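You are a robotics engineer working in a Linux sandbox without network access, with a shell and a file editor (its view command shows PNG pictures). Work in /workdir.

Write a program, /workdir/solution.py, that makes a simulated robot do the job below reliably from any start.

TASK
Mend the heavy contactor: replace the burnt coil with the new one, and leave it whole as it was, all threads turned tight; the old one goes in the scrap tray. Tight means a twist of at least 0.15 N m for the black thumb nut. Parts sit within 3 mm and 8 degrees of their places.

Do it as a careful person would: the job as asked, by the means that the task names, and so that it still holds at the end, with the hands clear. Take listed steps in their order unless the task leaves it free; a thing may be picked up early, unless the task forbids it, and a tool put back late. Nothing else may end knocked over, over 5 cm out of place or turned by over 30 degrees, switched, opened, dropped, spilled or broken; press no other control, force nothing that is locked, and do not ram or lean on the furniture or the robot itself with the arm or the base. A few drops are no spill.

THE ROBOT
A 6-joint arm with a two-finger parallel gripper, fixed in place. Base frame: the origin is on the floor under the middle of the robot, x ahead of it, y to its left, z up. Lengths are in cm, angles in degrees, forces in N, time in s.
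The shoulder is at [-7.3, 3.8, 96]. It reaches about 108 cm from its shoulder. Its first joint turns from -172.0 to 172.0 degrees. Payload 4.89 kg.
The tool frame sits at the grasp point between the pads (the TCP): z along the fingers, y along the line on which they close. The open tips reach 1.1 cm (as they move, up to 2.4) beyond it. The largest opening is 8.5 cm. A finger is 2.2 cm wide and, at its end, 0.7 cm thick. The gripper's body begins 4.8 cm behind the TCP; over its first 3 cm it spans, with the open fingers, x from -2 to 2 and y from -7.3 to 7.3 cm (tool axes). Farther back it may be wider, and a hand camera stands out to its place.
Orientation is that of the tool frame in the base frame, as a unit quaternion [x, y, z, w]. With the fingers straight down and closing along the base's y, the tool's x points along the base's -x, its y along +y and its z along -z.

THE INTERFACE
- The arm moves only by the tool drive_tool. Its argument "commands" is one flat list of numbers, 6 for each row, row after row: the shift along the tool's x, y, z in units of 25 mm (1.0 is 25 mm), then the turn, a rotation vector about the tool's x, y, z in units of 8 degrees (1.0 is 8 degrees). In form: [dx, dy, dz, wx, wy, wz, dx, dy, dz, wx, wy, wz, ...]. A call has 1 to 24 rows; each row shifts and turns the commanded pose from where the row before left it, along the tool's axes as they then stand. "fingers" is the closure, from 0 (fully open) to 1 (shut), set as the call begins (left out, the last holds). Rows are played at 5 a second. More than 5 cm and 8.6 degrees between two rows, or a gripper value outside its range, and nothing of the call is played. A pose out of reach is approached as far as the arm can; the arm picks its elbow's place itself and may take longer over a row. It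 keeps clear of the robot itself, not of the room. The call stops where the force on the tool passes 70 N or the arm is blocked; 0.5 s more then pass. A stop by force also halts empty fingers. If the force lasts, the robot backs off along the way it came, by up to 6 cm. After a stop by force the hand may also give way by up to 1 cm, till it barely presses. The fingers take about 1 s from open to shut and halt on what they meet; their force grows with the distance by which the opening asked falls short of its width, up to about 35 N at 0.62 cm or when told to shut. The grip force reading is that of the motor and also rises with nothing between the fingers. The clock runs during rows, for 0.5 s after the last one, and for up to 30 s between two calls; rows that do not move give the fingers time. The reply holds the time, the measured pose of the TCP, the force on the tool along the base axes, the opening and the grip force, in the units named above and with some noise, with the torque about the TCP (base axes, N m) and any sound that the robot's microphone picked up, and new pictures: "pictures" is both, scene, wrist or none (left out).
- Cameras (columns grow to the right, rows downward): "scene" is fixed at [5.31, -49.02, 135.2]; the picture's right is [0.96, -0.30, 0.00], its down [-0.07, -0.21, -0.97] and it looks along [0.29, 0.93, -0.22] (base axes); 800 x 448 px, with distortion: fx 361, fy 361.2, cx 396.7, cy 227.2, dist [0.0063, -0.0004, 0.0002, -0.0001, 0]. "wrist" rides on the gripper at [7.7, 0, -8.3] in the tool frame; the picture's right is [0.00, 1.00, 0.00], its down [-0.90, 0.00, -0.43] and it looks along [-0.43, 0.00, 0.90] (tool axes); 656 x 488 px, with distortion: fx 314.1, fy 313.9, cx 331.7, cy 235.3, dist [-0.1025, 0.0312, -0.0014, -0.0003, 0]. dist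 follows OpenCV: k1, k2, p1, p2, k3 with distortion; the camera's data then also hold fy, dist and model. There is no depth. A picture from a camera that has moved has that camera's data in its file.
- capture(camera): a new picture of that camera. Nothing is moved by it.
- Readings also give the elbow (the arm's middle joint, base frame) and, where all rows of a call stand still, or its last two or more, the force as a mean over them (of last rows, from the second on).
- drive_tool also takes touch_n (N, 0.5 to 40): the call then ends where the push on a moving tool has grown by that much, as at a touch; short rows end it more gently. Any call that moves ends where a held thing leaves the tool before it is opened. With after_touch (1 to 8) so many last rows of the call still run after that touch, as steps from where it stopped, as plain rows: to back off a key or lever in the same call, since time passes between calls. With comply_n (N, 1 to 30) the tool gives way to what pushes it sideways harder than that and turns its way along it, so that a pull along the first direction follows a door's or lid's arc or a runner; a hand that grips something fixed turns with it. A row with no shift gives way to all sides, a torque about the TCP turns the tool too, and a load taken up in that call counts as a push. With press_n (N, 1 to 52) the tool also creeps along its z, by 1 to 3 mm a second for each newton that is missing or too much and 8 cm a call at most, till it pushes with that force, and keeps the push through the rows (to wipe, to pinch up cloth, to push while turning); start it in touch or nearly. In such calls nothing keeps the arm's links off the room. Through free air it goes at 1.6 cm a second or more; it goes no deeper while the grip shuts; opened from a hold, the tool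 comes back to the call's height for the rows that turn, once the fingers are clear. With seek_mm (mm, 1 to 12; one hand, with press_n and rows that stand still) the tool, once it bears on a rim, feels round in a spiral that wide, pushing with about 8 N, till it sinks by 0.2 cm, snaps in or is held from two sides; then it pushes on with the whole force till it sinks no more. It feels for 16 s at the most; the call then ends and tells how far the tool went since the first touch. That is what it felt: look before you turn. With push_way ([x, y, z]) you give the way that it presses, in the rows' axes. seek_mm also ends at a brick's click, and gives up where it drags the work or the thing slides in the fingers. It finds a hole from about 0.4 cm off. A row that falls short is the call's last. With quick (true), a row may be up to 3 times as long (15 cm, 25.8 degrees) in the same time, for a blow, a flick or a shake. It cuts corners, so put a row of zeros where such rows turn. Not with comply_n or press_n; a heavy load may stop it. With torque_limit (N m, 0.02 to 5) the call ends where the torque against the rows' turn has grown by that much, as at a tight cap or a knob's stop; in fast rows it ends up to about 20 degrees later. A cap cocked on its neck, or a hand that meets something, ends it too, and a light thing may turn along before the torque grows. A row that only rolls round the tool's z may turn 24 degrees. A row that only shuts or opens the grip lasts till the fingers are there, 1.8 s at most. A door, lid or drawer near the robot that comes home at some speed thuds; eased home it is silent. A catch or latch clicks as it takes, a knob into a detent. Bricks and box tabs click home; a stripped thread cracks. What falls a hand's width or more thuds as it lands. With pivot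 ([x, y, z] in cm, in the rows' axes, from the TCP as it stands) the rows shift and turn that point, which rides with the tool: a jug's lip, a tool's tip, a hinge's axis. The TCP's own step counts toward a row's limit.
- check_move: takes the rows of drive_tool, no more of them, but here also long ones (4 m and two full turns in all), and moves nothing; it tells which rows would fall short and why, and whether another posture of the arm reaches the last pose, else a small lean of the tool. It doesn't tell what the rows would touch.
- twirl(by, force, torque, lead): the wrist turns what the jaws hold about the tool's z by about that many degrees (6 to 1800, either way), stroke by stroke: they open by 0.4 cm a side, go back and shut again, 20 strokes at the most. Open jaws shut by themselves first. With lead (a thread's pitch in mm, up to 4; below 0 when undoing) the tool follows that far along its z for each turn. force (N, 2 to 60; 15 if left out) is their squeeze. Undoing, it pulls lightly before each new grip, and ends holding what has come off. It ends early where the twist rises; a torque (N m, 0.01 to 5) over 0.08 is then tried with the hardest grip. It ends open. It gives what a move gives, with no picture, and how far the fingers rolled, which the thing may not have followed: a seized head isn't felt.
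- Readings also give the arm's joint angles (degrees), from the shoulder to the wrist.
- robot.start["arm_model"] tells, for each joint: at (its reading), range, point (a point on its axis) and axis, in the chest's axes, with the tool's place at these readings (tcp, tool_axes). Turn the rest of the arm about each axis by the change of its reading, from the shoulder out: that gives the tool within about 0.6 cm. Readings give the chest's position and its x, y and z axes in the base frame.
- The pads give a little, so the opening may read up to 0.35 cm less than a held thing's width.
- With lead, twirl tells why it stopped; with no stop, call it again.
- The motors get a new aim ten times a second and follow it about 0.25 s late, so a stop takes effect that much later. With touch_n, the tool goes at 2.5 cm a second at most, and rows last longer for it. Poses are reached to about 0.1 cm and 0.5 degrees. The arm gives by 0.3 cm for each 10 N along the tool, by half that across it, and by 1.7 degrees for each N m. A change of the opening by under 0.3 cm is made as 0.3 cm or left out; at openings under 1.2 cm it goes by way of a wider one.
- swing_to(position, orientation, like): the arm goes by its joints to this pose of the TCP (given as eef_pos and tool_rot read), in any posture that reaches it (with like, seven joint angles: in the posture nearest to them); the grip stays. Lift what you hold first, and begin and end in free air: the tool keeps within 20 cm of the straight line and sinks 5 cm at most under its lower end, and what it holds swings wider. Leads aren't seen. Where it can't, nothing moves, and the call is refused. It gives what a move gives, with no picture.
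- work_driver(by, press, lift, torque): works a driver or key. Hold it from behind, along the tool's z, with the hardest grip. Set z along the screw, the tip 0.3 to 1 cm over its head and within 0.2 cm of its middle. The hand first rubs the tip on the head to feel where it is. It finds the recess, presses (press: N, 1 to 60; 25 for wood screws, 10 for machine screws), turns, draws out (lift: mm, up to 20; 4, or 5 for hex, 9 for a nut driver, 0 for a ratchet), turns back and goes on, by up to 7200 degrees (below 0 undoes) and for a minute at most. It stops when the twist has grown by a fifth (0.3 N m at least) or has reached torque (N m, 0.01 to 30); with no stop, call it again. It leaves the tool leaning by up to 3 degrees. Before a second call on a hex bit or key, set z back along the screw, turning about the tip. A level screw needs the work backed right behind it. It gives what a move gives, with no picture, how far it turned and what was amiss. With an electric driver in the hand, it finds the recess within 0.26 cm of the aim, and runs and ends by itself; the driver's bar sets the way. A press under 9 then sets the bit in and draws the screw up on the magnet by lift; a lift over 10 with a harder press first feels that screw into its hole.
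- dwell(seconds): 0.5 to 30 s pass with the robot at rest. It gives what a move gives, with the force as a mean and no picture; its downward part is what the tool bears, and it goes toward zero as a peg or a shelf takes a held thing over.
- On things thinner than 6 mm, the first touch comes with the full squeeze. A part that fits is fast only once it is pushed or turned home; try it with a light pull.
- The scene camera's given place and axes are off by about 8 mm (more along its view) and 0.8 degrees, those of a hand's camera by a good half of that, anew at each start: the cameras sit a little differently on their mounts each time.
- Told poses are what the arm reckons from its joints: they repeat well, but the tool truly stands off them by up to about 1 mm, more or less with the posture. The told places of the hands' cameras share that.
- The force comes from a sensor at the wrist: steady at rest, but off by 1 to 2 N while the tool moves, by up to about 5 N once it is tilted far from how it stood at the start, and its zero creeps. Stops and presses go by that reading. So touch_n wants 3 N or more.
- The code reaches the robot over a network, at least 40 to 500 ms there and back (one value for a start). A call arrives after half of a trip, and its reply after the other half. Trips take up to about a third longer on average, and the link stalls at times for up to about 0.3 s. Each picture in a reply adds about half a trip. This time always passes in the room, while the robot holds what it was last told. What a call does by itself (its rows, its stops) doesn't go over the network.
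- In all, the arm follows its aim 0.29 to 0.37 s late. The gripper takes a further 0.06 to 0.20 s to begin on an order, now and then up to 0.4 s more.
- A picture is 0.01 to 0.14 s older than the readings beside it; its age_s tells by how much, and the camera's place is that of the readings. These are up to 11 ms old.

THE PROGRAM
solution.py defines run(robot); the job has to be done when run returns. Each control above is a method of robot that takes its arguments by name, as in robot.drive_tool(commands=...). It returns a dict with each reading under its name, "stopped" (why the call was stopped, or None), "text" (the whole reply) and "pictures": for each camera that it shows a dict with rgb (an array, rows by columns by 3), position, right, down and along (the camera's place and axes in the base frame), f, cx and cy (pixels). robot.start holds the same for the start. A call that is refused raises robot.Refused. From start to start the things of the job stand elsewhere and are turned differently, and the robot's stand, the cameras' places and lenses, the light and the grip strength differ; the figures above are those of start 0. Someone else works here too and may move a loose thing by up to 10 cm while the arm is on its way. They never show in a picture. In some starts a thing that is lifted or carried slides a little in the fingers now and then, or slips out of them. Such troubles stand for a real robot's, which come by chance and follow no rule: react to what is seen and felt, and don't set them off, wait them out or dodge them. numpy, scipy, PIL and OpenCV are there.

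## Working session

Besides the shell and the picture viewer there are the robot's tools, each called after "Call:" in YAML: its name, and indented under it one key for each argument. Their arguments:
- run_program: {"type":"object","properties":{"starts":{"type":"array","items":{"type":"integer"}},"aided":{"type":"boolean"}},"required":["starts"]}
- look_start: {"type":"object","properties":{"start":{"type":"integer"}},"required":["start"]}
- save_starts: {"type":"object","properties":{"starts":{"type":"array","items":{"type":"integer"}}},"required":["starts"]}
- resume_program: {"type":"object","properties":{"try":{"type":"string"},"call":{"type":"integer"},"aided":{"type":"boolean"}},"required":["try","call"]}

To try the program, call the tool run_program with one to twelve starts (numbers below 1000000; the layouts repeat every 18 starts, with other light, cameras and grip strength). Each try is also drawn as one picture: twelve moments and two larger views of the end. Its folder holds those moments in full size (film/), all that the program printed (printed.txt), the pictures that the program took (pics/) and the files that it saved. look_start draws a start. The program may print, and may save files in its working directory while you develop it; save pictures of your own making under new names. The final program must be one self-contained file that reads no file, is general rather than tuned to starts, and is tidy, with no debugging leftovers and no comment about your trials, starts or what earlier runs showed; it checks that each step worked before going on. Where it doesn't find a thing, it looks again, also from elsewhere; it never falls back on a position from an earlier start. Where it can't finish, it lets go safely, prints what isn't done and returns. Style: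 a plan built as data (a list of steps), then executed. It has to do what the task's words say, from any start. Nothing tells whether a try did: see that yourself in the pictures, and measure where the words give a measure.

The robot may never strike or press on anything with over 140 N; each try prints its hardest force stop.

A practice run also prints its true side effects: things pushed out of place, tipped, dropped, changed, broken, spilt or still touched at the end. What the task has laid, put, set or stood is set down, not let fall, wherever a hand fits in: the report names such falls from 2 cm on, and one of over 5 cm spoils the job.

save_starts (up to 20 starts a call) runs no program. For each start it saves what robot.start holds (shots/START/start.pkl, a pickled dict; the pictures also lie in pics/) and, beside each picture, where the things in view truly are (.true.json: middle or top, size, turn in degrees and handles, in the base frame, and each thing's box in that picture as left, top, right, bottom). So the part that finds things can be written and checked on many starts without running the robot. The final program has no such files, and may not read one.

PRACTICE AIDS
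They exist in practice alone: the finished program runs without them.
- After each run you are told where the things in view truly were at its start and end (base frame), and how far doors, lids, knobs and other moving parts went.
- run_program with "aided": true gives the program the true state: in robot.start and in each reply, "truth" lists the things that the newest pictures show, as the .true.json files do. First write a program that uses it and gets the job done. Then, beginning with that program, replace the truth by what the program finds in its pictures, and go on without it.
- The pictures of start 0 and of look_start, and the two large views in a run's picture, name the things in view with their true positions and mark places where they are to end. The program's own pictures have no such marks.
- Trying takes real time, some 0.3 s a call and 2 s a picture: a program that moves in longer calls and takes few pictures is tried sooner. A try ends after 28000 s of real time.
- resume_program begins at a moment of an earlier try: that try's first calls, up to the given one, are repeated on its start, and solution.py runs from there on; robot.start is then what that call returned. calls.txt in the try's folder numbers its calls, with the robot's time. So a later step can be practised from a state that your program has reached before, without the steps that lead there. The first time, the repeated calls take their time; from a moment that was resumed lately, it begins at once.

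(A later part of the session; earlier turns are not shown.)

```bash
        """Places on the bare bench for the part, standing as in the contactor, best first."""
        cells = apply(self.frame, self.bench.cells)
        room = np.minimum(gaps(cells + 0.3 * Z, things), gaps(cells + 1.7 * Z, things))
        if self.parts['new coil'] is not part and self.parts['new coil'].pose is not None:
            room = np.minimum(room, np.linalg.norm((cells - self.parts['new coil'].pose[:3, 3])[:, :2], axis=1) - 4.5)
        places = self.bench.cells[(self.bench.cells % 1 == 0).all(1)]
        turns = [0] if part.round else [0, 90, -90]
        spots = np.concatenate([self.frame @ nudged(pose(yaw=turn), np.pad(places, ((0, 0), (0, 3)))) for turn in turns])
        outline = apply(spots, filler(*part.size[:2], 0, 0).skin(1.0))
        to_things, to_rim = (self.bench.read(layer, outline).min(1) for layer in (room, self.bench.to_rim))
        radius = np.linalg.norm((spots[:, :3, 3] - self.arm.shoulder)[:, :2], axis=1)
        cost = (1.5 * np.maximum(0, 3 - to_things) ** 2 + 0.15 * np.maximum(0, (9 if part.round else 6) - to_rim) ** 2
                + 0.15 * np.linalg.norm(spots[:, :3, 3] - self.frame[:3, 3], axis=1) + 0.5 * np.maximum(0, radius - self.arm.stretch)
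                + 1.5 * (np.abs(spots[:, :3, 0] @ self.frame[:3, 0]) < 0.5))
        for index in np.argsort(cost):
            if to_things[index] > 1.0 and to_rim[index] > 1.0:
                hands = [spots[index] @ pointing_down((tip_reach(part.size[1]) + 0.3) * Z, turn) for turn in (0, 180)]
                if min(self.strain(hand) + self.crowding([hand], part.size[1] + 1.6, [part]) for hand in hands) < 1:
                    yield spots[index]

    def parking_spots(self, part):
        """Free spots for the part that leave room for the larger parts still to be taken out."""
        things = self.things(part)
        for other in sorted(self.parts.values(), key=lambda p: -p.size[0] * p.size[1]):
            if other is part:
                break
            if other.shape is not COIL and other.pose is not None and self.is_seated(other, other.pose):
                things += [(other.shape, spot) for spot in itertools.islice(self.free_spots(other, things), 1)]
        return list(itertools.islice(self.free_spots(part, things), 3)) or list(itertools.islice(self.free_spots(part, self.things(part)), 3))

    def targets(self, part, goal):
        if goal == 'seat':
            places = [shifted(self.seat(part), (NUT_START if part.shape is NUT else 0) * Z)]
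        elif goal == 'tray':
            places = [self.tray.pose @ pose(0.4 * Z, turn) for turn in (0, 90, heading(part.pose[:, 0]) - heading(self.tray.pose[:, 0]))]
        else:
            places = self.parking_spots(part)
        return [place @ pose(yaw=turn) for place in places for turn in part.turns]

    def grips(self, part):
        """Ways to close on the part as it lies: (the tool's pose at its middle, the width, a cost)."""
        axes = part.pose[:3, :3].T
        if not part.round:
            choices = [(sign * axes[i], part.size[i], 3 * (i != 1)) for i in range(3) for sign in (1, -1)
                       if part.size[i] <= 8 and abs(axes[i, 2]) < 0.5]
        else:
            choices = [(np.cross(axes[2], along(heading(self.frame[:, 0]) + turn)), part.size[0], 0.2 * (turn % 180 > 0))
                       for turn in part.turns]
        for (across, width, cost), pitch in itertools.product(choices, (0, 8, -8, 16, -16)):
            across = across / np.linalg.norm(across)
            ahead = np.cross(across, -Z) / np.linalg.norm(np.cross(across, -Z))
            tool = pose(part.middle(part.pose))
            tool[:3, :3] = np.array([ahead, across, np.cross(ahead, across)]).T
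            yield tool @ pose(pitch=-pitch), width, cost

    def reach_in(self, part, tool, width, target):
        """The tool pose with the pads as deep on the part as the ground allows, here and at the target."""
        extent = np.abs(tool[:3, 2] @ part.pose[:3, :3]) @ part.size / 2
        tool = tool @ pose((min(extent - 0.25, 1.0) - tip_reach(width)) * Z)
        corners = grid((-1.15, 1.15), (-width / 2 - 0.8, width / 2 + 0.8), [tip_reach(width)])
        for where in (part.pose, target):
            carry = where @ np.linalg.inv(part.pose)
            lack = part.bottom(where) + 0.25 - apply(carry @ tool, corners)[:, 2].min()
            tool = shifted(tool, max(0, lack) * carry[2, :3])
        return tool

    def choose_grasp(self, part, goal):
        """The easiest way to take the part and to set it down at its goal, or failing that on the bench."""
        for goal in dict.fromkeys([goal, 'bench']):
            options = []
            for (rank, target), (tool, width, cost) in itertools.product(enumerate(self.targets(part, goal)), self.grips(part)):
                tool = self.reach_in(part, tool, width, target)
                release = target @ np.linalg.inv(part.pose) @ tool
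                leans = [180 - tilt(hand) for hand in (tool, release)]
                lasts = [self.arm.posture(hand)[1] for hand in (self.arm.aim, tool, release)]
                cost += (0.1 * sum(leans) + 0.002 * abs(lasts[1] - lasts[0]) + 0.012 * abs(lasts[2] - lasts[1])
                         + 0.3 * (rank // len(part.turns)) + self.strain(tool) + self.strain(release))
                if goal == 'seat':
                    cost += 99 * (leans[1] > 4 or abs(release[:3, 1] @ self.frame[:3, 1]) < 0.98 and part.shape is not NUT)
                options.append((cost, tool, release, width, target))
            best = (50, None)
            for cost, tool, release, width, target in sorted(options, key=lambda option: option[0]):
                for play, extra in ((1.6, 0), (0.7, 1)):
                    if cost + extra < best[0]:
                        opening = min(width + play, FULL_OPENING)
                        total = (cost + extra + self.crowding([shifted(tool, up * Z) for up in (0, 2, 5)], opening, [part])
                                 + self.crowding([shifted(release, up * Z) for up in (0, 2, 5)], min(width + 0.8, FULL_OPENING), [part]))
                        if total < best[0]:
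                            best = total, Grasp(tool, width, opening, target, goal)
            if best[1]:
                return best[1]
        raise Unfinished('the part lies where the hand cannot take it')

    # ---- handling

    def is_holding(self):
        return self.arm.opening > self.grip_width - 0.45

    def let_go(self):
        """Open the fingers a little and draw the hand up."""
        self.arm.set_fingers(min(self.grip_width + 0.8, FULL_OPENING))
        self.load.last_pose = self.arm.tool @ self.hold
        self.load = None
        self.arm.rise(6, look=True)

    def pick(self, part, grasp):
        """Take the part, looking at it on the way. Tells whether it is in the hand."""
        arm, planned = self.arm, part.pose
        view = self.look(shifted(grasp.tool, 5.5 * Z), grasp.opening)
        if not self.confirm(part, view, planned, 1.5):
            return False
        if np.abs(apply(part.pose, part.skin) - apply(planned, part.skin)).max() > 0.5:
            return False
        tool = part.pose @ np.linalg.inv(planned) @ grasp.tool
        path = arm.glide(arm.aim, shifted(tool, 5 * Z), 0.5) + arm.glide(shifted(tool, 5 * Z), tool, 0.5)
        if not arm.follow(path, look=True, touch_n=6) or not self.confirm(part, arm.view(), part.pose, 0.3, 0.4):
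            part.placed(None)
            arm.rise(6)
            return False
        arm.set_fingers(grasp.width - 0.9)
        self.hold = np.linalg.inv(grasp.tool) @ planned
        self.hold[0, 3] += (np.linalg.inv(arm.tool) @ part.pose - self.hold)[0, 3]
        self.load, self.grip_width, seated = part, grasp.width, self.is_seated(part, part.pose)
        part.placed(None)
        if abs(arm.opening - grasp.width) > 0.35:
            self.grip_width = max(arm.opening, grasp.width)
            self.let_go()
            return False
        return self.unscrew() if seated and part.shape is NUT else True

    def unscrew(self):
        arm = self.arm
        for _ in range(6):
            arm.twirl(by=-1800, force=20, lead=-THREAD_PITCH)
            if arm.opening < self.grip_width + 0.3:
                arm.set_fingers(self.grip_width - 0.9)
                if arm.rise(1.0, 0.4, touch_n=10) or not self.is_holding():
                    return True
        raise Unfinished('the nut does not come off')

    def carry(self, target):
        """Bring the load to over the target. Tells whether it is still in the hand."""
        arm = self.arm
        first, path = self.route(target @ np.linalg.inv(self.hold), self.grip_width)
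        return arm.move(first, 2.0) and self.is_holding() and arm.follow(path + [path[-1]]) and self.is_holding()

    def feel_down(self, target, fast):
        """Lower the load till it touches; tells whether it is then at the target's height."""
        arm = self.arm
        tool = target @ np.linalg.inv(self.hold)
        start = shifted(tool, (arm.aim[2, 3] - tool[2, 3]) * Z)
        near = shifted(tool, min(0.5, start[2, 3] - tool[2, 3]) * Z)
        arm.follow(arm.glide(arm.aim, start, 0.3) + arm.glide(start, near, fast) + arm.glide(near, shifted(tool, -0.9 * Z), 0.2), touch_n=7)
        if self.is_holding() and arm.tool[2, 3] - tool[2, 3] > 0.22:
            self.measure_slide()
        return self.is_holding() and (arm.tool @ self.hold)[2, 3] - target[2, 3] < 0.3

    def measure_slide(self):
        """See how far the load has slid down between the fingers."""
        view, shape = self.arm.view(), self.load.shape
        poses = nudged(view.tool @ self.hold, grid([0], [0], np.arange(-1.8, 0.6, 0.05), [0], [0], [0]))
        start = best_matches(shape, poses, [view], self.things(), 0.08, 1)[0]
        fit = refine(shape, start, [view], self.things(), [0.02, 0.02, 0.2, 0, 0, 0], (3, 2))
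        if agreement(shape, fit, [view], self.things())[0] > 0.4:
            self.hold = np.linalg.inv(view.tool) @ shifted(view.tool @ self.hold, (fit - view.tool @ self.hold)[2, 3] * Z)

    def set_down(self, target, goal):
        """Set the load down at the target, without letting go. Tells whether it rests there."""
        arm = self.arm
        if goal != 'seat':
            height = (arm.aim @ self.hold)[2, 3] - target[2, 3]
            if height > 5 and not (arm.rise(4 - height, 3.0) and self.is_holding()):
                return False
        for shift in SEAT_WIGGLE if goal == 'seat' else [(0, 0)]:
            if self.feel_down(shifted(target, self.frame[:3, :2] @ shift), 0.4):
                return True
            if not (self.is_holding() and arm.rise(0.5) and self.is_holding()):
                break
        return False

    def put_aside(self):
        """Get rid of the load safely, on a free spot of the bench."""
        part = self.load
        for spot in itertools.islice(self.free_spots(part, self.things()), 0, 60, 20):
            spot = min((spot @ pose(yaw=turn) for turn in (0, 180)), key=lambda s: self.strain(s @ np.linalg.inv(self.hold))
                       + self.crowding([s @ np.linalg.inv(self.hold)], self.grip_width + 0.8))
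            if not self.is_holding() or self.carry(spot) and self.set_down(spot, 'bench'):
                break
        self.let_go()

    def bring(self, name, goal):
        """Get a part to its goal, whatever happens to it on the way, and see that it is there."""
        part = self.parts[name]
        for _ in range(ATTEMPTS):
            self.catch_up(part)
            if self.has_arrived(part, goal):
                return
            grasp = self.choose_grasp(part, goal)
            if not self.pick(part, grasp):
                continue
            if self.carry(grasp.target) and self.set_down(grasp.target, grasp.goal):
                self.let_go()
                self.confirm(part, self.look(), shifted(part.last_pose, (grasp.target - part.last_pose)[2, 3] * Z), 0.6)
            else:
                self.put_aside()
        raise Unfinished('the part would not get to its place')

    # ---- the steps of the plan

    def survey(self, _):
        """Sweep the camera round the robot until it shows the contactor."""
        arm = self.arm
        bearing, height = heading(arm.aim[:3, 3] - arm.shoulder), max(arm.aim[2, 3], arm.shoulder[2] + 16)
        arm.rise(height - arm.aim[2, 3], fingers=0.0)
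        for radius, angle in itertools.product((58, 68, 48), sorted(span(84, 28), key=lambda a: abs(a - 0.65 * bearing))):
            path = [arm.aim]
            for way in np.linspace(heading(arm.aim[:3, 3] - arm.shoulder), angle, 4)[1:]:
                path += arm.glide(path[-1], pointing_down([*arm.shoulder[:2], height] + radius * along(way), way, 8))
            arm.follow(path[1:], look=True)
            found = find_contactor(arm.view())
            if found is not None:
                self.frame = found if found[:3, 1] @ (found[:3, 3] - arm.shoulder) > 0 else found @ pose(yaw=180)
                return
        raise Unfinished('the contactor is nowhere to be seen')

    def measure(self, _):
        """Fix the contactor's pose and the camera's mount, then map the bench and find the tray and the new coil."""
        arm = self.arm
        for name, part in self.parts.items():
            if part.seat and name != 'new coil':
                part.placed(self.seat(part))
        spots = [self.within_reach(self.over(*entry)) for entry in FAR_VIEWS + NEAR_VIEWS]
        views = [self.look(spot) for spot in spots if abs(arm.posture(spot)[1]) < 172]
        self.frame = calibrate(self.frame, views)
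        if agreement(WHOLE, self.frame, views, [])[0] < 0.65:
            raise Unfinished('the contactor does not look as it should')
        top = self.parts['arc cover'].seat[2] + self.parts['arc cover'].size[2]
        yaw = min((0, 180), key=lambda turn: -self.over(Z, turn)[:3, 0] @ arm.aim[:3, 0])
        self.travel(self.over((top + tip_reach(1.0) + 2.5) * Z, yaw), 1.0)
        if arm.rise(-5, 0.2, touch_n=4):
            raise Unfinished('the cover is not where it was seen')
        error = arm.tool[2, 3] - tip_reach(1.0) - top - self.level()
        arm.rise(4)
        arm.mount[:3] += error * views[0].told[2, :3]
        self.frame = refine(WHOLE, shifted(self.frame, error * Z), views, [], [1, 1, 0, 0, 0, 2] + [0.5] * 6, (2, 1.5))
        for part in self.parts.values():
            if part.pose is not None:
                part.placed(self.seat(part))
        self.bench = BenchMap(self.frame, views, self.things())
        self.bench.to_rim += 4
        for name in ('scrap tray', 'new coil'):
            part = self.parts[name]
            if not (self.inspect(part, self.guesses(part, views[:4], self.frame[:3, 3], 60, 3)) or self.search(part)):
                raise Unfinished(f'the {name} is nowhere to be seen')
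        self.bench = BenchMap(self.frame, views, self.things())

    def take_out(self, name):
        self.bring(name, 'bench')

    def scrap(self, name):
        self.bring(name, 'tray')

    def fit(self, name):
        self.bring(name, 'seat')

    def tighten(self, name):
        """Run a nut down its stud and pull it tight."""
        arm, nut = self.arm, self.parts[name]
        yaw = min((0, 180), key=lambda turn: -self.over(Z, turn)[:3, 0] @ arm.aim[:3, 0])
        tool = self.over(np.add(nut.seat, (NUT_START + 0.15 + tip_reach(nut.size[0])) * Z), yaw)
        self.travel(shifted(tool, 4 * Z), nut.size[0] + 1.2)
        if not arm.move(tool, 0.5, touch_n=6):
            raise Unfinished('something is in the way of the nut')
        for _ in range(6):
            arm.twirl(by=1800, force=20, lead=THREAD_PITCH, torque=NUT_TORQUE)
            if 'torque asked' in (arm.reply['stopped'] or ''):
                arm.rise(6, look=True)
                if self.confirm(nut, self.look(), self.seat(nut), 0.15):
                    return
                break
        raise Unfinished('the nut did not come tight on its seat')

    def withdraw(self, _):
        self.look(self.within_reach(self.over((0, -3, 26), 90)))


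PLAN = [
    ('survey', 'contactor'),
    ('measure', 'contactor'),
    ('take_out', 'left nut'),
    ('take_out', 'right nut'),
    ('take_out', 'arc cover'),
    ('take_out', 'terminal head'),
    ('take_out', 'magnet carrier'),
    ('take_out', 'left spring'),
    ('take_out', 'right spring'),
    ('scrap', 'burnt coil'),
    ('fit', 'new coil'),
    ('fit', 'right spring'),
    ('fit', 'left spring'),
    ('fit', 'magnet carrier'),
    ('fit', 'terminal head'),
    ('fit', 'arc cover'),
    ('fit', 'right nut'),
    ('tighten', 'right nut'),
    ('fit', 'left nut'),
    ('tighten', 'left nut'),
    ('withdraw', 'hand'),
]


def run(robot):
    job = Job(robot)
    for index, (action, subject) in enumerate(PLAN):
        try:
            getattr(job, action)(subject)
        except (Unfinished, robot.Refused) as trouble:
            print(f'Stopped at "{action} {subject}": {trouble}.')
            print('Not done:', '; '.join(' '.join(step) for step in PLAN[index:]))
            if job.load:
                job.put_aside()
            job.arm.rise(5)
            return
    print('The coil is replaced and the contactor is whole and tight again.')
EOF
python3 - <<'EOF'
s=open('/workdir/src/a_geom.py').read().replace("import functools","import collections\nimport functools"); open('/workdir/src/a_geom.py','w').write(s)
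s=open('/workdir/src/b_vis.py').read()
s=s.replace('''    def shown(self, shape, where, others=()):
        """The indices of the shape's edge samples that this view shows."""''','''    def shown(self, shape, where, others=(), unframed=False):
        """The indices of the shape's edge samples that this view shows, or would but for its frame and the hand."""''')
s=s.replace('''        index = np.flatnonzero(np.where(shape.rounded, face != flank, face | flank) & self.holds(self.project(points)))
        return index[~blocked(points[index], self.eye(), [(shape, where), self.hand, *others])]''','''        index = np.flatnonzero(np.where(shape.rounded, face != flank, face | flank) & (unframed | self.holds(self.project(points))))
        return index[~blocked(points[index], self.eye(), [(shape, where), *others] + [self.hand] * (not unframed))]''')
open('/workdir/src/b_vis.py','w').write(s)
EOF
cat > src/z_dbg.py <<'EOF'


# ======== dev hooks ========
import pickle as _pk, time as _time, traceback as _tb, sys as _sys
_LOG=None; _JOB=[None]; _NV=[0]; _STEP=['']
def _log(*a):
    print(f"{_JOB[0].arm.reply.get('time',0):7.1f}" if _JOB[0] else '',*a,file=_LOG,flush=True)
def _fmt(x):
    j=_JOB[0]
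    if isinstance(x,Part): return [n for n,p in j.parts.items() if p is x][0]
    if isinstance(x,Grasp): return f'Grasp({_fmt(x.tool)} w{x.width} o{x.opening:.1f} -> {_fmt(x.target)} {x.goal})'
    if isinstance(x,View): return f'v{x.n}'
    if isinstance(x,np.ndarray) and x.shape==(4,4):
        T=x if j.frame is None else np.linalg.inv(j.frame)@x
        return '<%.2f %.2f %.2f y%.1f t%.1f>'%(*T[:3,3],heading(T[:,0]),tilt(T))
    if isinstance(x,np.ndarray): return str(x.round(2)) if x.size<8 else f'arr{x.shape}'
    if isinstance(x,(list,tuple)): return '['+' '.join(_fmt(y) for y in x[:6])+']'
    if isinstance(x,(float,np.floating)): return f'{x:.2f}'
    return str(x)
def _trace(cls,name,pre=False):
    f=getattr(cls,name)
    def g(self,*a,**k):
        if pre: _log('>>',name,*map(_fmt,a))
        t=_time.process_time(); r=f(self,*a,**k); t=_time.process_time()-t
        _log('  ',name,*map(_fmt,a),'=',_fmt(r),f'({t:.1f}s)' if t>0.5 else '')
        return r
    setattr(cls,name,g)
for _n in ('confirm','guesses','inspect','choose_grasp','pick','carry','set_down','has_arrived','unscrew'): _trace(Job,_n)
for _n in ('search','put_aside','survey','measure','take_out','scrap','fit','tighten'): _trace(Job,_n,True)
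_fit_near=Job.fit_near
def _fn(self,part,guess,views,reach):
    r=_fit_near(self,part,guess,views,reach)
    if reach!=0.75: _log('     fit',_fmt(part),_fmt(views),_fmt(guess),'->',_fmt(r))
    return r
Job.fit_near=_fn
_feel=Job.feel_down
def _fd(self,target,fast):
    h=self.hold.copy(); r=_feel(self,target,fast)
    _log('     feel_down',r,'short %.2f'%((self.arm.tool@h)[2,3]-target[2,3]),'slide %.2f'%(self.hold-h)[2,3],'xy',_fmt(((self.arm.tool@h)-target)[:2,3]),'F',self.arm.reply['wrist_force'],'w',self.arm.opening)
    return r
Job.feel_down=_fd
_view=Arm.view
def _v(self):
    v=_view(self); j=_JOB[0]; v.n=_NV[0]; _NV[0]+=1
    pic=dict(v.lens); pic['rgb']=cv2.imencode('.png',np.asarray(pic['rgb']))[1]
    _pk.dump(dict(pic=pic,tool=v.tool,w=self.opening,mount=self.mount.copy(),truth=self.reply.get('truth'),frame=j.frame,poses={n:(p.pose,p.last_pose) for n,p in j.parts.items()},
                  load=_fmt(j.load) if j.load else None,hold=j.hold,time=self.reply['time']),open(f'v{v.n}.pkl','wb'))
    return v
Arm.view=_v
_note=Arm.note
def _n2(self,reply):
    _note(self,reply); self.calls=getattr(self,'calls',-1)+1
    if _JOB[0] and reply['stopped'] and "row's line" not in reply['stopped']: _log('   ! call',self.calls,reply['stopped'][:140],_fmt(self.tool),'w',self.opening,'F',reply['wrist_force'])
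    if _JOB[0] and 'strokes' in reply: _log('     twirl',reply['fingers rolled'],reply['strokes'],_fmt(self.tool),'w',self.opening,'F',reply['wrist_force'])
    snd=[(k,reply[k]) for k in reply if 'sound' in k or 'heard' in k]
    if _JOB[0] and snd: _log('   ! sound',snd)
Arm.note=_n2
_bring=Job.bring
def _br(self,name,goal):
    _log('   call',self.arm.calls); _pk.dump((self.frame,self.arm.mount,self.bench.__dict__,{n:(p.pose,p.last_pose) for n,p in self.parts.items()}),open(f'state{self.arm.calls}.pkl','wb'))
    return _bring(self,name,goal)
Job.bring=_br
_init=Job.__init__
def _ji(self,robot):
    _init(self,robot); _JOB[0]=self
Job.__init__=_ji
_run=run
def run(robot):
    global _LOG
    _LOG=open('log.txt','w'); _JOB[0]=None; _NV[0]=0
    try: _run(robot)
    except Exception: print(_tb.format_exc()[-900:]); _log(_tb.format_exc())
    j=_JOB[0]; _log('END frame',j.frame[:3,3].round(2),round(heading(j.frame[:,0]),2),'mount',j.arm.mount.round(2))
EOF
cat > build.sh <<'EOF'
#!/bin/bash
# build.sh dev|final
cd /workdir
if [ "$1" = dev ]; then cat src/[a-y]_*.py src/z_dbg.py > solution.py; else cat src/[a-y]_*.py > solution.py; fi
python3 -m py_compile solution.py && wc -l solution.py
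EOF
chmod +x build.sh; ./build.sh dev
cat >> dev.py <<'EOF'
def lv(run,n,mount=None):
    d=load(f'{run}/v{n}'); d['pic']['rgb']=cv2.imdecode(d['pic']['rgb'],1)
    v=View(d['pic'],d['tool'],d['w'],d['mount'] if mount is None else mount); v.d=d; v.n=n; v.truth=d['truth']; return v
class FakeRobot:
    Refused=RuntimeError
    def __init__(s,i=0): s.start=pickle.load(open(f'/workdir/shots/{i}/start.pkl','rb'))
def job_at(run,n):
    """job state as it was when view n was taken"""
    import os
    j=Job(FakeRobot()); v=lv(run,n); j.frame=v.d['frame']; j.arm.mount=v.mount; j.arm.aim=j.arm.tool=v.tool; j.arm.opening=v.d['w']
    for k,(p,l) in v.d['poses'].items(): j.parts[k].pose,j.parts[k].last_pose=p,l
    st=glob.glob(f'/workdir/runs/{run}/state*.pkl')
    if st: j.bench=BenchMap.__new__(BenchMap); j.bench.__dict__.update(pickle.load(open(st[0],'rb'))[2])
    return j
def fmt(T,F=None):
    T=T if F is None else np.linalg.inv(F)@T
    return '<%.2f %.2f %.2f y%.1f t%.1f>'%(*T[:3,3],heading(T[:,0]),tilt(T))
EOF
cat > t8.py <<'EOF'
from dev import *
cals=pickle.load(open('cals.pkl','rb'))
a=Arm(FakeRobot()); print(a.posture(a.tool),a.stretch,a.side_offset,a.wrist_length,a.tool_length)
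ims=[]
for r,(T,m) in list(cals.items())[:20]:
    t0=time.time()
    j=Job(FakeRobot()); j.frame=T; j.arm.mount=m
    V=[mkview(f[5:-4],m) for f in sorted(glob.glob(f'runs/{r}/cal*.pkl'))]+[mkview(r+'/survey',m)]
    for n,p in j.parts.items():
        if p.seat and n!='new coil': p.placed(j.seat(p))
    j.bench=BenchMap(T,V,j.things()); j.bench.to_rim+=4; out=[]
    tr={t['name']:t for v in V for t in v.truth}
    for n in ('scrap tray','new coil'):
        g=j.guesses(j.parts[n],V[:1]+V[-3:],T[:3,3],60,3)
        if g: j.parts[n].placed(g[0]); out.append((len(g),(g[0][:2,3]-(tr[n].get('centre') or tr[n]['top'])[:2]).round(1).tolist(),round(g[0][2,3]-74,1),round(wrap(heading(g[0][:,0])-tr[n]['yaw'],180)),round(agreement(j.parts[n].shape,g[0],V,j.things(j.parts[n]))[0],2)))
        else: out.append(None)
    print(r,round(time.time()-t0,1),out,flush=True)
    pickle.dump((T,m,BenchMap(T,V,j.things()).__dict__,{n:p.pose for n,p in j.parts.items()}),open(f'runs/{r}/world.pkl','wb'))
EOF
python3 t8.py | sed 's/np.float64//g'
```

```text
1226 solution.py
Still running in the background as job /tmp/bash_jobs.1000/4079b12d7425 (pid 2680).
```

```bash
cd /workdir; cat /tmp/bash_jobs.1000/4079b12d7425/stdout /tmp/bash_jobs.1000/4079b12d7425/stderr; cat /tmp/bash_jobs.1000/4079b12d7425/rc; ps aux | grep t8 | head -3; wc -l src/*; ls runs/*/world.pkl | wc -l; free -m
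```

```text
1226 solution.py
((74.01819960451199), 74.018199604512, (26.13064655570404), array([[  8.11      ,  56.04      , 129.331374  ],
       [  5.35820337,  46.43182713, 129.331374  ]])) 81.70555857281859 13.403912000000002 9.994467 24.201374
007_start1 32.2 [(3, [-0.2, 0.4], (0.0), -1, (0.65)), (3, [-0.2, -0.1], (0.0), -1, (0.81))]
007_start10 33.1 [(3, [-0.0, -0.0], (0.0), 0, (0.7)), (3, [0.1, -0.0], (0.0), 0, (0.86))]
007_start11 32.1 [(3, [0.0, 0.1], (0.0), 0, (0.66)), (3, [-0.0, -0.0], (0.0), 0, (0.8))]
007_start14 31.8 [(3, [0.0, 0.0], (0.0), 0, (0.71)), (3, [0.0, 0.0], (0.0), 0, (0.91))]
007_start2 33.6 [(3, [0.0, 0.0], (0.0), 0, (0.62)), (3, [-0.0, 0.1], (0.0), 0, (0.82))]
007_start3 30.9 [(3, [0.1, 0.0], (0.0), 0, (0.58)), (3, [-0.0, 0.2], (0.0), 1, (0.79))]
007_start7 32.9 [(3, [-0.3, 0.1], (0.0), -1, (0.65)), (3, [-0.1, -0.2], (0.0), -1, (0.86))]
007_start9 32.9 [(3, [-0.3, 0.1], (0.0), -1, (0.57)), (3, [-0.1, -0.1], (0.0), -1, (0.75))]
008_start18 33.3 [(3, [0.2, 0.2], (0.0), 1, (0.61)), (3, [0.0, -0.0], (0.0), 1, (0.83))]
008_start23 31.9 [(3, [0.3, 0.1], (0.0), 0, (0.65)), (3, [0.2, 0.2], (0.0), 0, (0.81))]
008_start24 30.4 [(3, [-0.1, -0.1], (0.0), 0, (0.57)), (3, [-0.0, 0.0], (0.0), 0, (0.8))]
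008_start26 28.2 [(3, [-0.2, -0.0], (0.0), 0, (0.66)), (3, [-0.2, -0.1], (0.0), 0, (0.85))]
008_start29 29.8 [(3, [-0.1, 0.2], (0.0), 1, (0.57)), (3, [0.1, 0.0], (0.0), 1, (0.79))]
008_start30 29.3 [(3, [-0.3, -0.1], (0.0), -1, (0.68)), (3, [-0.1, -0.3], (0.0), -1, (0.84))]
008_start31 30.0 [(3, [-0.0, 0.0], (0.0), 0, (0.61)), (3, [0.0, 0.0], (0.0), 0, (0.84))]
008_start33 31.0 [(3, [-0.1, -0.0], (0.0), -1, (0.66)), (3, [-0.1, -0.2], (0.0), -1, (0.81))]
008_start35 31.9 [(3, [0.1, -0.1], (0.0), 0, (0.61)), (3, [0.1, 0.1], (0.0), 0, (0.76))]
008_start38 31.8 [(3, [-0.3, 0.1], (0.0), -1, (0.64)), (3, [-0.2, -0.2], (0.0), -1, (0.82))]
008_start43 34.2 [(3, [-0.5, 0.2], (0.0), -1, (0.59)), (3, [-0.2, -0.2], (0.0), -1, (0.84))]
008_start47 34.3 [(3, [0.0, -0.1], (0.0), 0, (0.67)), (3, [-0.2, -0.1], (0.0), 0, (0.86))]
0
agent     2822  0.0  0.0   4320  2660 ?        S    11:48   0:00 grep t8
  231 src/a_geom.py
  228 src/b_vis.py
  109 src/c_arm.py
  585 src/d_job.py
   73 src/z_dbg.py
 1226 total
20
               total        used        free      shared  buff/cache   available
Mem:            3984         251        3807          13          97        3732
Swap:              0           0           0
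```

```bash
cd /workdir && cat build.sh && wc -l src/*.py && cat src/a_geom.py
```

```text
#!/bin/bash
# build.sh dev|final
cd /workdir
if [ "$1" = dev ]; then cat src/[a-y]_*.py src/z_dbg.py > solution.py; else cat src/[a-y]_*.py > solution.py; fi
python3 -m py_compile solution.py && wc -l solution.py
  231 src/a_geom.py
  228 src/b_vis.py
  109 src/c_arm.py
  585 src/d_job.py
   73 src/z_dbg.py
 1226 total
"""Replace the burnt coil of the heavy contactor and put the contactor together again.

Everything is found with the wrist camera, by fitting wire models of the parts to the edges in its
pictures. Lengths are in cm, angles in degrees, forces in N. A pose is a 4 x 4 matrix. A part's own
frame has its origin in the middle of its underside, x along its length and z up.
"""
import collections
import functools
import itertools

import cv2
import numpy as np
from scipy.optimize import least_squares
from scipy.spatial.transform import Rotation

# ---------------------------------------------------------------------------------------- geometry

X, Y, Z = np.eye(3)


def pose(place=(0, 0, 0), yaw=0.0, pitch=0.0, roll=0.0):
    matrix = np.eye(4)
    matrix[:3, :3] = Rotation.from_euler('ZYX', [yaw, pitch, roll], degrees=True).as_matrix()
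    matrix[:3, 3] = place
    return matrix


def apply(matrix, points):
    """Points carried by one pose, or by each of a stack of poses."""
    moved = np.asarray(points, float) @ np.swapaxes(matrix[..., :3, :3], -1, -2)
    return moved + (matrix[:3, 3] if matrix.ndim == 2 else matrix[:, None, :3, 3])


def nudged(matrix, change):
    """The pose shifted by change[:3] and turned about its origin by change[3:6], in base axes."""
    change = np.asarray(change, float)
    result = np.broadcast_to(matrix, change.shape[:-1] + (4, 4)).copy()
    result[..., :3, :3] = Rotation.from_rotvec(change[..., 3:6], degrees=True).as_matrix() @ result[..., :3, :3]
    result[..., :3, 3] += change[..., :3]
    return result


def shifted(matrix, shift):
    return pose(shift) @ matrix


def wrap(angle, period=360.0):
    return (angle + period / 2) % period - period / 2


def heading(vector):
    return float(np.degrees(np.arctan2(vector[1], vector[0])))


def along(angle):
    return np.array([np.cos(np.radians(angle)), np.sin(np.radians(angle)), 0.0])


def tilt(matrix):
    return float(np.degrees(np.arccos(np.clip(matrix[2, 2], -1, 1))))


def grid(*axes):
    return np.array(list(itertools.product(*axes)), float)


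def span(reach, step):
    count = int(round(reach / step))
    return np.arange(-count, count + 1) * step


# ------------------------------------------------------------------------------------- wire models

EDGE_STEP = 0.2


class Shape:
    """Boxes (rows of middle and half size) that fill a thing, and samples along its edges.

    A sample has a place, a direction and the normals of the faces on its two sides. Its tone is
    +1 or -1 where the first face is known to be the brighter or the darker one. A rounded sample
    shows only where it lies on the outline.
    """

    def __init__(self, boxes=(), samples=()):
        self.boxes = np.reshape(np.array(boxes, float), (-1, 6))
        self.samples = np.reshape(np.array(samples, float), (-1, 14))
        self.place, self.way, self.face, self.flank = np.split(self.samples[:, :12], 4, axis=1)
        self.tone, self.rounded = self.samples[:, 12], self.samples[:, 13] > 0

    def __add__(self, other):
        return Shape(np.vstack([self.boxes, other.boxes]), np.vstack([self.samples, other.samples]))

    def at(self, xs=(0,), ys=(0,), z=0):
        """Copies of the shape at all the given offsets."""
        offsets = grid(xs, ys, [z])
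        return Shape([self.boxes + np.pad(offset, (0, 3)) for offset in offsets],
                     [self.samples + np.pad(offset, (0, 11)) for offset in offsets])

    def skin(self, step):
        """Points on the faces of the boxes, at most `step` apart."""
        points = []
        for box in self.boxes:
            lattice = grid(*[np.linspace(-1, 1, int(2 * half / step) + 2) for half in box[3:]])
            points.append(box[:3] + box[3:] * lattice[np.abs(lattice).max(1) == 1])
        return np.vstack(points)


def line(start, end, face, flank, tone=0, rounded=0):
    start, end = np.array(start, float), np.array(end, float)
    length = np.linalg.norm(end - start)
    count = int(length / EDGE_STEP - 0.5)
    return [[*(start + (end - start) * (i + 1) / (count + 1)), *((end - start) / length), *face, *flank, tone, rounded]
            for i in range(count)]


def rectangle(length, width, z, up=1, tone=0, flat=True):
    ring = [np.array([sx * length / 2, up * sy * width / 2, z]) for sx, sy in ((1, -1), (1, 1), (-1, 1), (-1, -1))]
    samples = []
    for a, b in zip(ring, ring[1:] + ring[:1]):
        outward = np.cross(b - a, up * Z) / np.linalg.norm(b - a)
        samples += line(a, b, up * Z, up * Z if flat else outward, tone)
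    return Shape(samples=samples)


def circle(radius, z, up=1, tone=0, flat=True):
    count = max(10, int(2 * np.pi * radius / EDGE_STEP * 1.5))
    spokes = [along(360 * i / count) for i in range(count)]
    return Shape(samples=[[*(radius * s + z * Z), *np.cross(up * Z, s), *(up * Z), *(up * Z if flat else s), tone, 0]
                          for s in spokes])


def filler(length, width, bottom, top):
    return Shape([[0, 0, (bottom + top) / 2, length / 2, width / 2, (top - bottom) / 2]])


def block(length, width, bottom, top, tone=0):
    uprights = [line([sx * length / 2, sy * width / 2, bottom], [sx * length / 2, sy * width / 2, top], sx * X, sy * Y)
                for sx, sy in grid((-1, 1), (-1, 1))]
    return (filler(length, width, bottom, top) + Shape(samples=sum(uprights, []))
            + rectangle(length, width, top, 1, tone, False) + rectangle(length, width, bottom, -1, 0, False))


def barrel(radius, bottom, top):
    sides = [line(radius * along(a) + bottom * Z, radius * along(a) + top * Z, along(a - 7.5), along(a + 7.5), 0, 1)
             for a in range(0, 360, 15)]
    core = [filler(a * radius, b * radius, bottom, top) for a, b in ((1.9, 0.6), (1.4, 1.4), (0.6, 1.9))]
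    return sum(core, Shape(samples=sum(sides, [])))


def post(radius, bottom, top):
    return barrel(radius, bottom, top) + circle(radius, top, flat=False) + circle(radius, bottom, -1, flat=False)


STUDS, PEGS, POLES = (-5.1, 5.1), (-2.0, 2.0), (-2.6, 0.0, 2.6)

BASE = (block(15.5, 9.1, 0, 0.8) + circle(0.32, 0.8).at((-7.06, 7.06), (-3.82, 3.82))
        + block(11.95, 5.9, 0.8, 1.8) + block(1.82, 5.53, 1.8, 7).at((-5.07, 5.07))
        + (filler(0.58, 0.58, 1.8, 7) + rectangle(0.58, 0.58, 7)).at((-3.8, 3.8), (-2.45, 2.45))
        + filler(1.5, 1.9, 1.8, 4.4) + rectangle(1.25, 1.63, 4.54, tone=1)
        + (filler(0.8, 2, 1.8, 4.54) + rectangle(0.8, 2, 4.54, tone=1)).at((-3.54, 3.54))
        + barrel(0.28, 7, 12).at(STUDS))
COIL = (block(5.78, 4.58, 0, 0.2) + filler(5.6, 4.4, 0.2, 2.6) + block(5.78, 4.58, 2.6, 2.8)
        + rectangle(1.65, 2.05, 2.8, tone=-1) + rectangle(1.65, 2.05, 0, -1, -1) + filler(0.8, 0.8, 2.8, 3.5).at(PEGS))
SPRING = (barrel(0.7, 0, 2.2) + circle(0.72, 2.16, tone=1) + circle(0.56, 2.16, tone=-1)
          + circle(0.72, 0.04, -1, 1) + circle(0.56, 0.04, -1, -1))
CARRIER = (block(7.85, 1.9, 0, 1.5) + block(7.95, 3.96, 1.5, 2.55, -1)
           + (filler(1.22, 3.6, 2.55, 2.8) + rectangle(1.22, 3.6, 2.8, tone=1)
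              + circle(0.35, 2.92).at(ys=(-1.3, 1.3))).at(POLES))
HEAD = (block(11.95, 5.55, 0, 2.4, 1) + rectangle(1.75, 2.35, 2.4, tone=-1).at(POLES)
        + circle(0.43, 2.4, tone=-1).at(POLES, (-2.15, 2.15)) + circle(0.34, 2.4, tone=-1).at(STUDS))
COVER = (block(11.92, 2.92, 0, 1.4) + circle(0.33, 1.4, tone=-1).at(STUDS)
         + rectangle(0.17, 1.95, 1.4, tone=-1).at((-0.75, -0.25, 0.25, 0.75)).at(POLES))
NUT = post(1.16, 0, 1.4)
TRAY = (filler(12, 10, 0, 0.4) + filler(0.4, 10, 0, 2.6).at((-5.8, 5.8)) + filler(12, 0.4, 0, 2.6).at(ys=(-4.8, 4.8))
        + Shape(samples=block(12, 10, 0, 2.6).samples) + rectangle(11.2, 9.2, 2.6))
WHOLE = BASE + COIL.at(z=1.8) + HEAD.at(z=7) + COVER.at(z=9.4) + NUT.at(STUDS, z=10.8)


def tip_reach(opening):
    """How far the finger tips stand out beyond the TCP at this opening."""
    return np.sqrt(5.7 ** 2 - (opening / 2 - 0.55) ** 2) - 3.27


def hand_shape(opening):
    """The fingers, their linkage and the gripper's body, in the tool frame."""
    tip, side = tip_reach(opening), opening / 2
    return (filler(2.3, 0.8, tip - 3.8, tip).at(ys=(-side - 0.4, side + 0.4))
            + filler(2.0, 1.4, tip - 4.0, tip - 1.9).at(ys=(-side - 0.7, side + 0.7))
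            + filler(3.6, 3.4, tip - 7.0, tip - 3.7).at(ys=(-side - 1.4, side + 1.4))
            + filler(4.0, 2 * side + 6.2, -8.0, -4.8))


WRIST = (filler(7.4, 7.4, -18, -8) + filler(4.5, 4.6, -12, -8.8).at([4.3]) + filler(4.2, 4.6, -11.5, -7.2).at([8.6]))


@functools.lru_cache(None)
def hand_points(opening):
    """Points on the hand, wrist and camera in the tool frame, and the room that each should have."""
    points = np.vstack([hand_shape(opening).skin(1.0), WRIST.skin(1.5)])
    return points, np.interp(tip_reach(opening) - points[:, 2], [0, 2, 4], [0.18, 0.25, 0.8])


def gaps(points, things):
    """Each point's distance from the nearest of the things, given as (shape, pose); below 0 inside."""
    gap = np.full(len(points), 5.0)
    for shape, where in things:
        local = apply(np.linalg.inv(where), points)
        near = np.flatnonzero((np.abs(local) < (np.abs(shape.boxes[:, :3]) + shape.boxes[:, 3:]).max(0) + 5).all(1))
        beyond = np.abs(local[near, None] - shape.boxes[:, :3]) - shape.boxes[:, 3:]
        distance = np.linalg.norm(np.maximum(beyond, 0), axis=2) + np.minimum(beyond.max(2), 0)
        gap[near] = np.minimum(gap[near], distance.min(1))
    return gap


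def blocked(points, eye, things):
    """Which points are hidden from the eye by any of the things, given as (shape, pose)."""
    hidden = np.zeros(len(points), bool)
    for shape, where in things:
        back = np.linalg.inv(where)
        start = apply(back, eye)
        rays = apply(back, points) - start
        rays *= 1 - 0.08 / np.linalg.norm(rays, axis=1, keepdims=True)
        rays[np.abs(rays) < 1e-9] = 1e-9
        middle = (shape.boxes[:, None, :3] - start) / rays
        half = (shape.boxes[:, None, 3:] - 0.005) / np.abs(rays)
        enter, leave = (middle - half).max(-1), (middle + half).min(-1)
        hidden |= ((enter < leave) & (enter < 1) & (leave > 0)).any(0)
    return hidden
```

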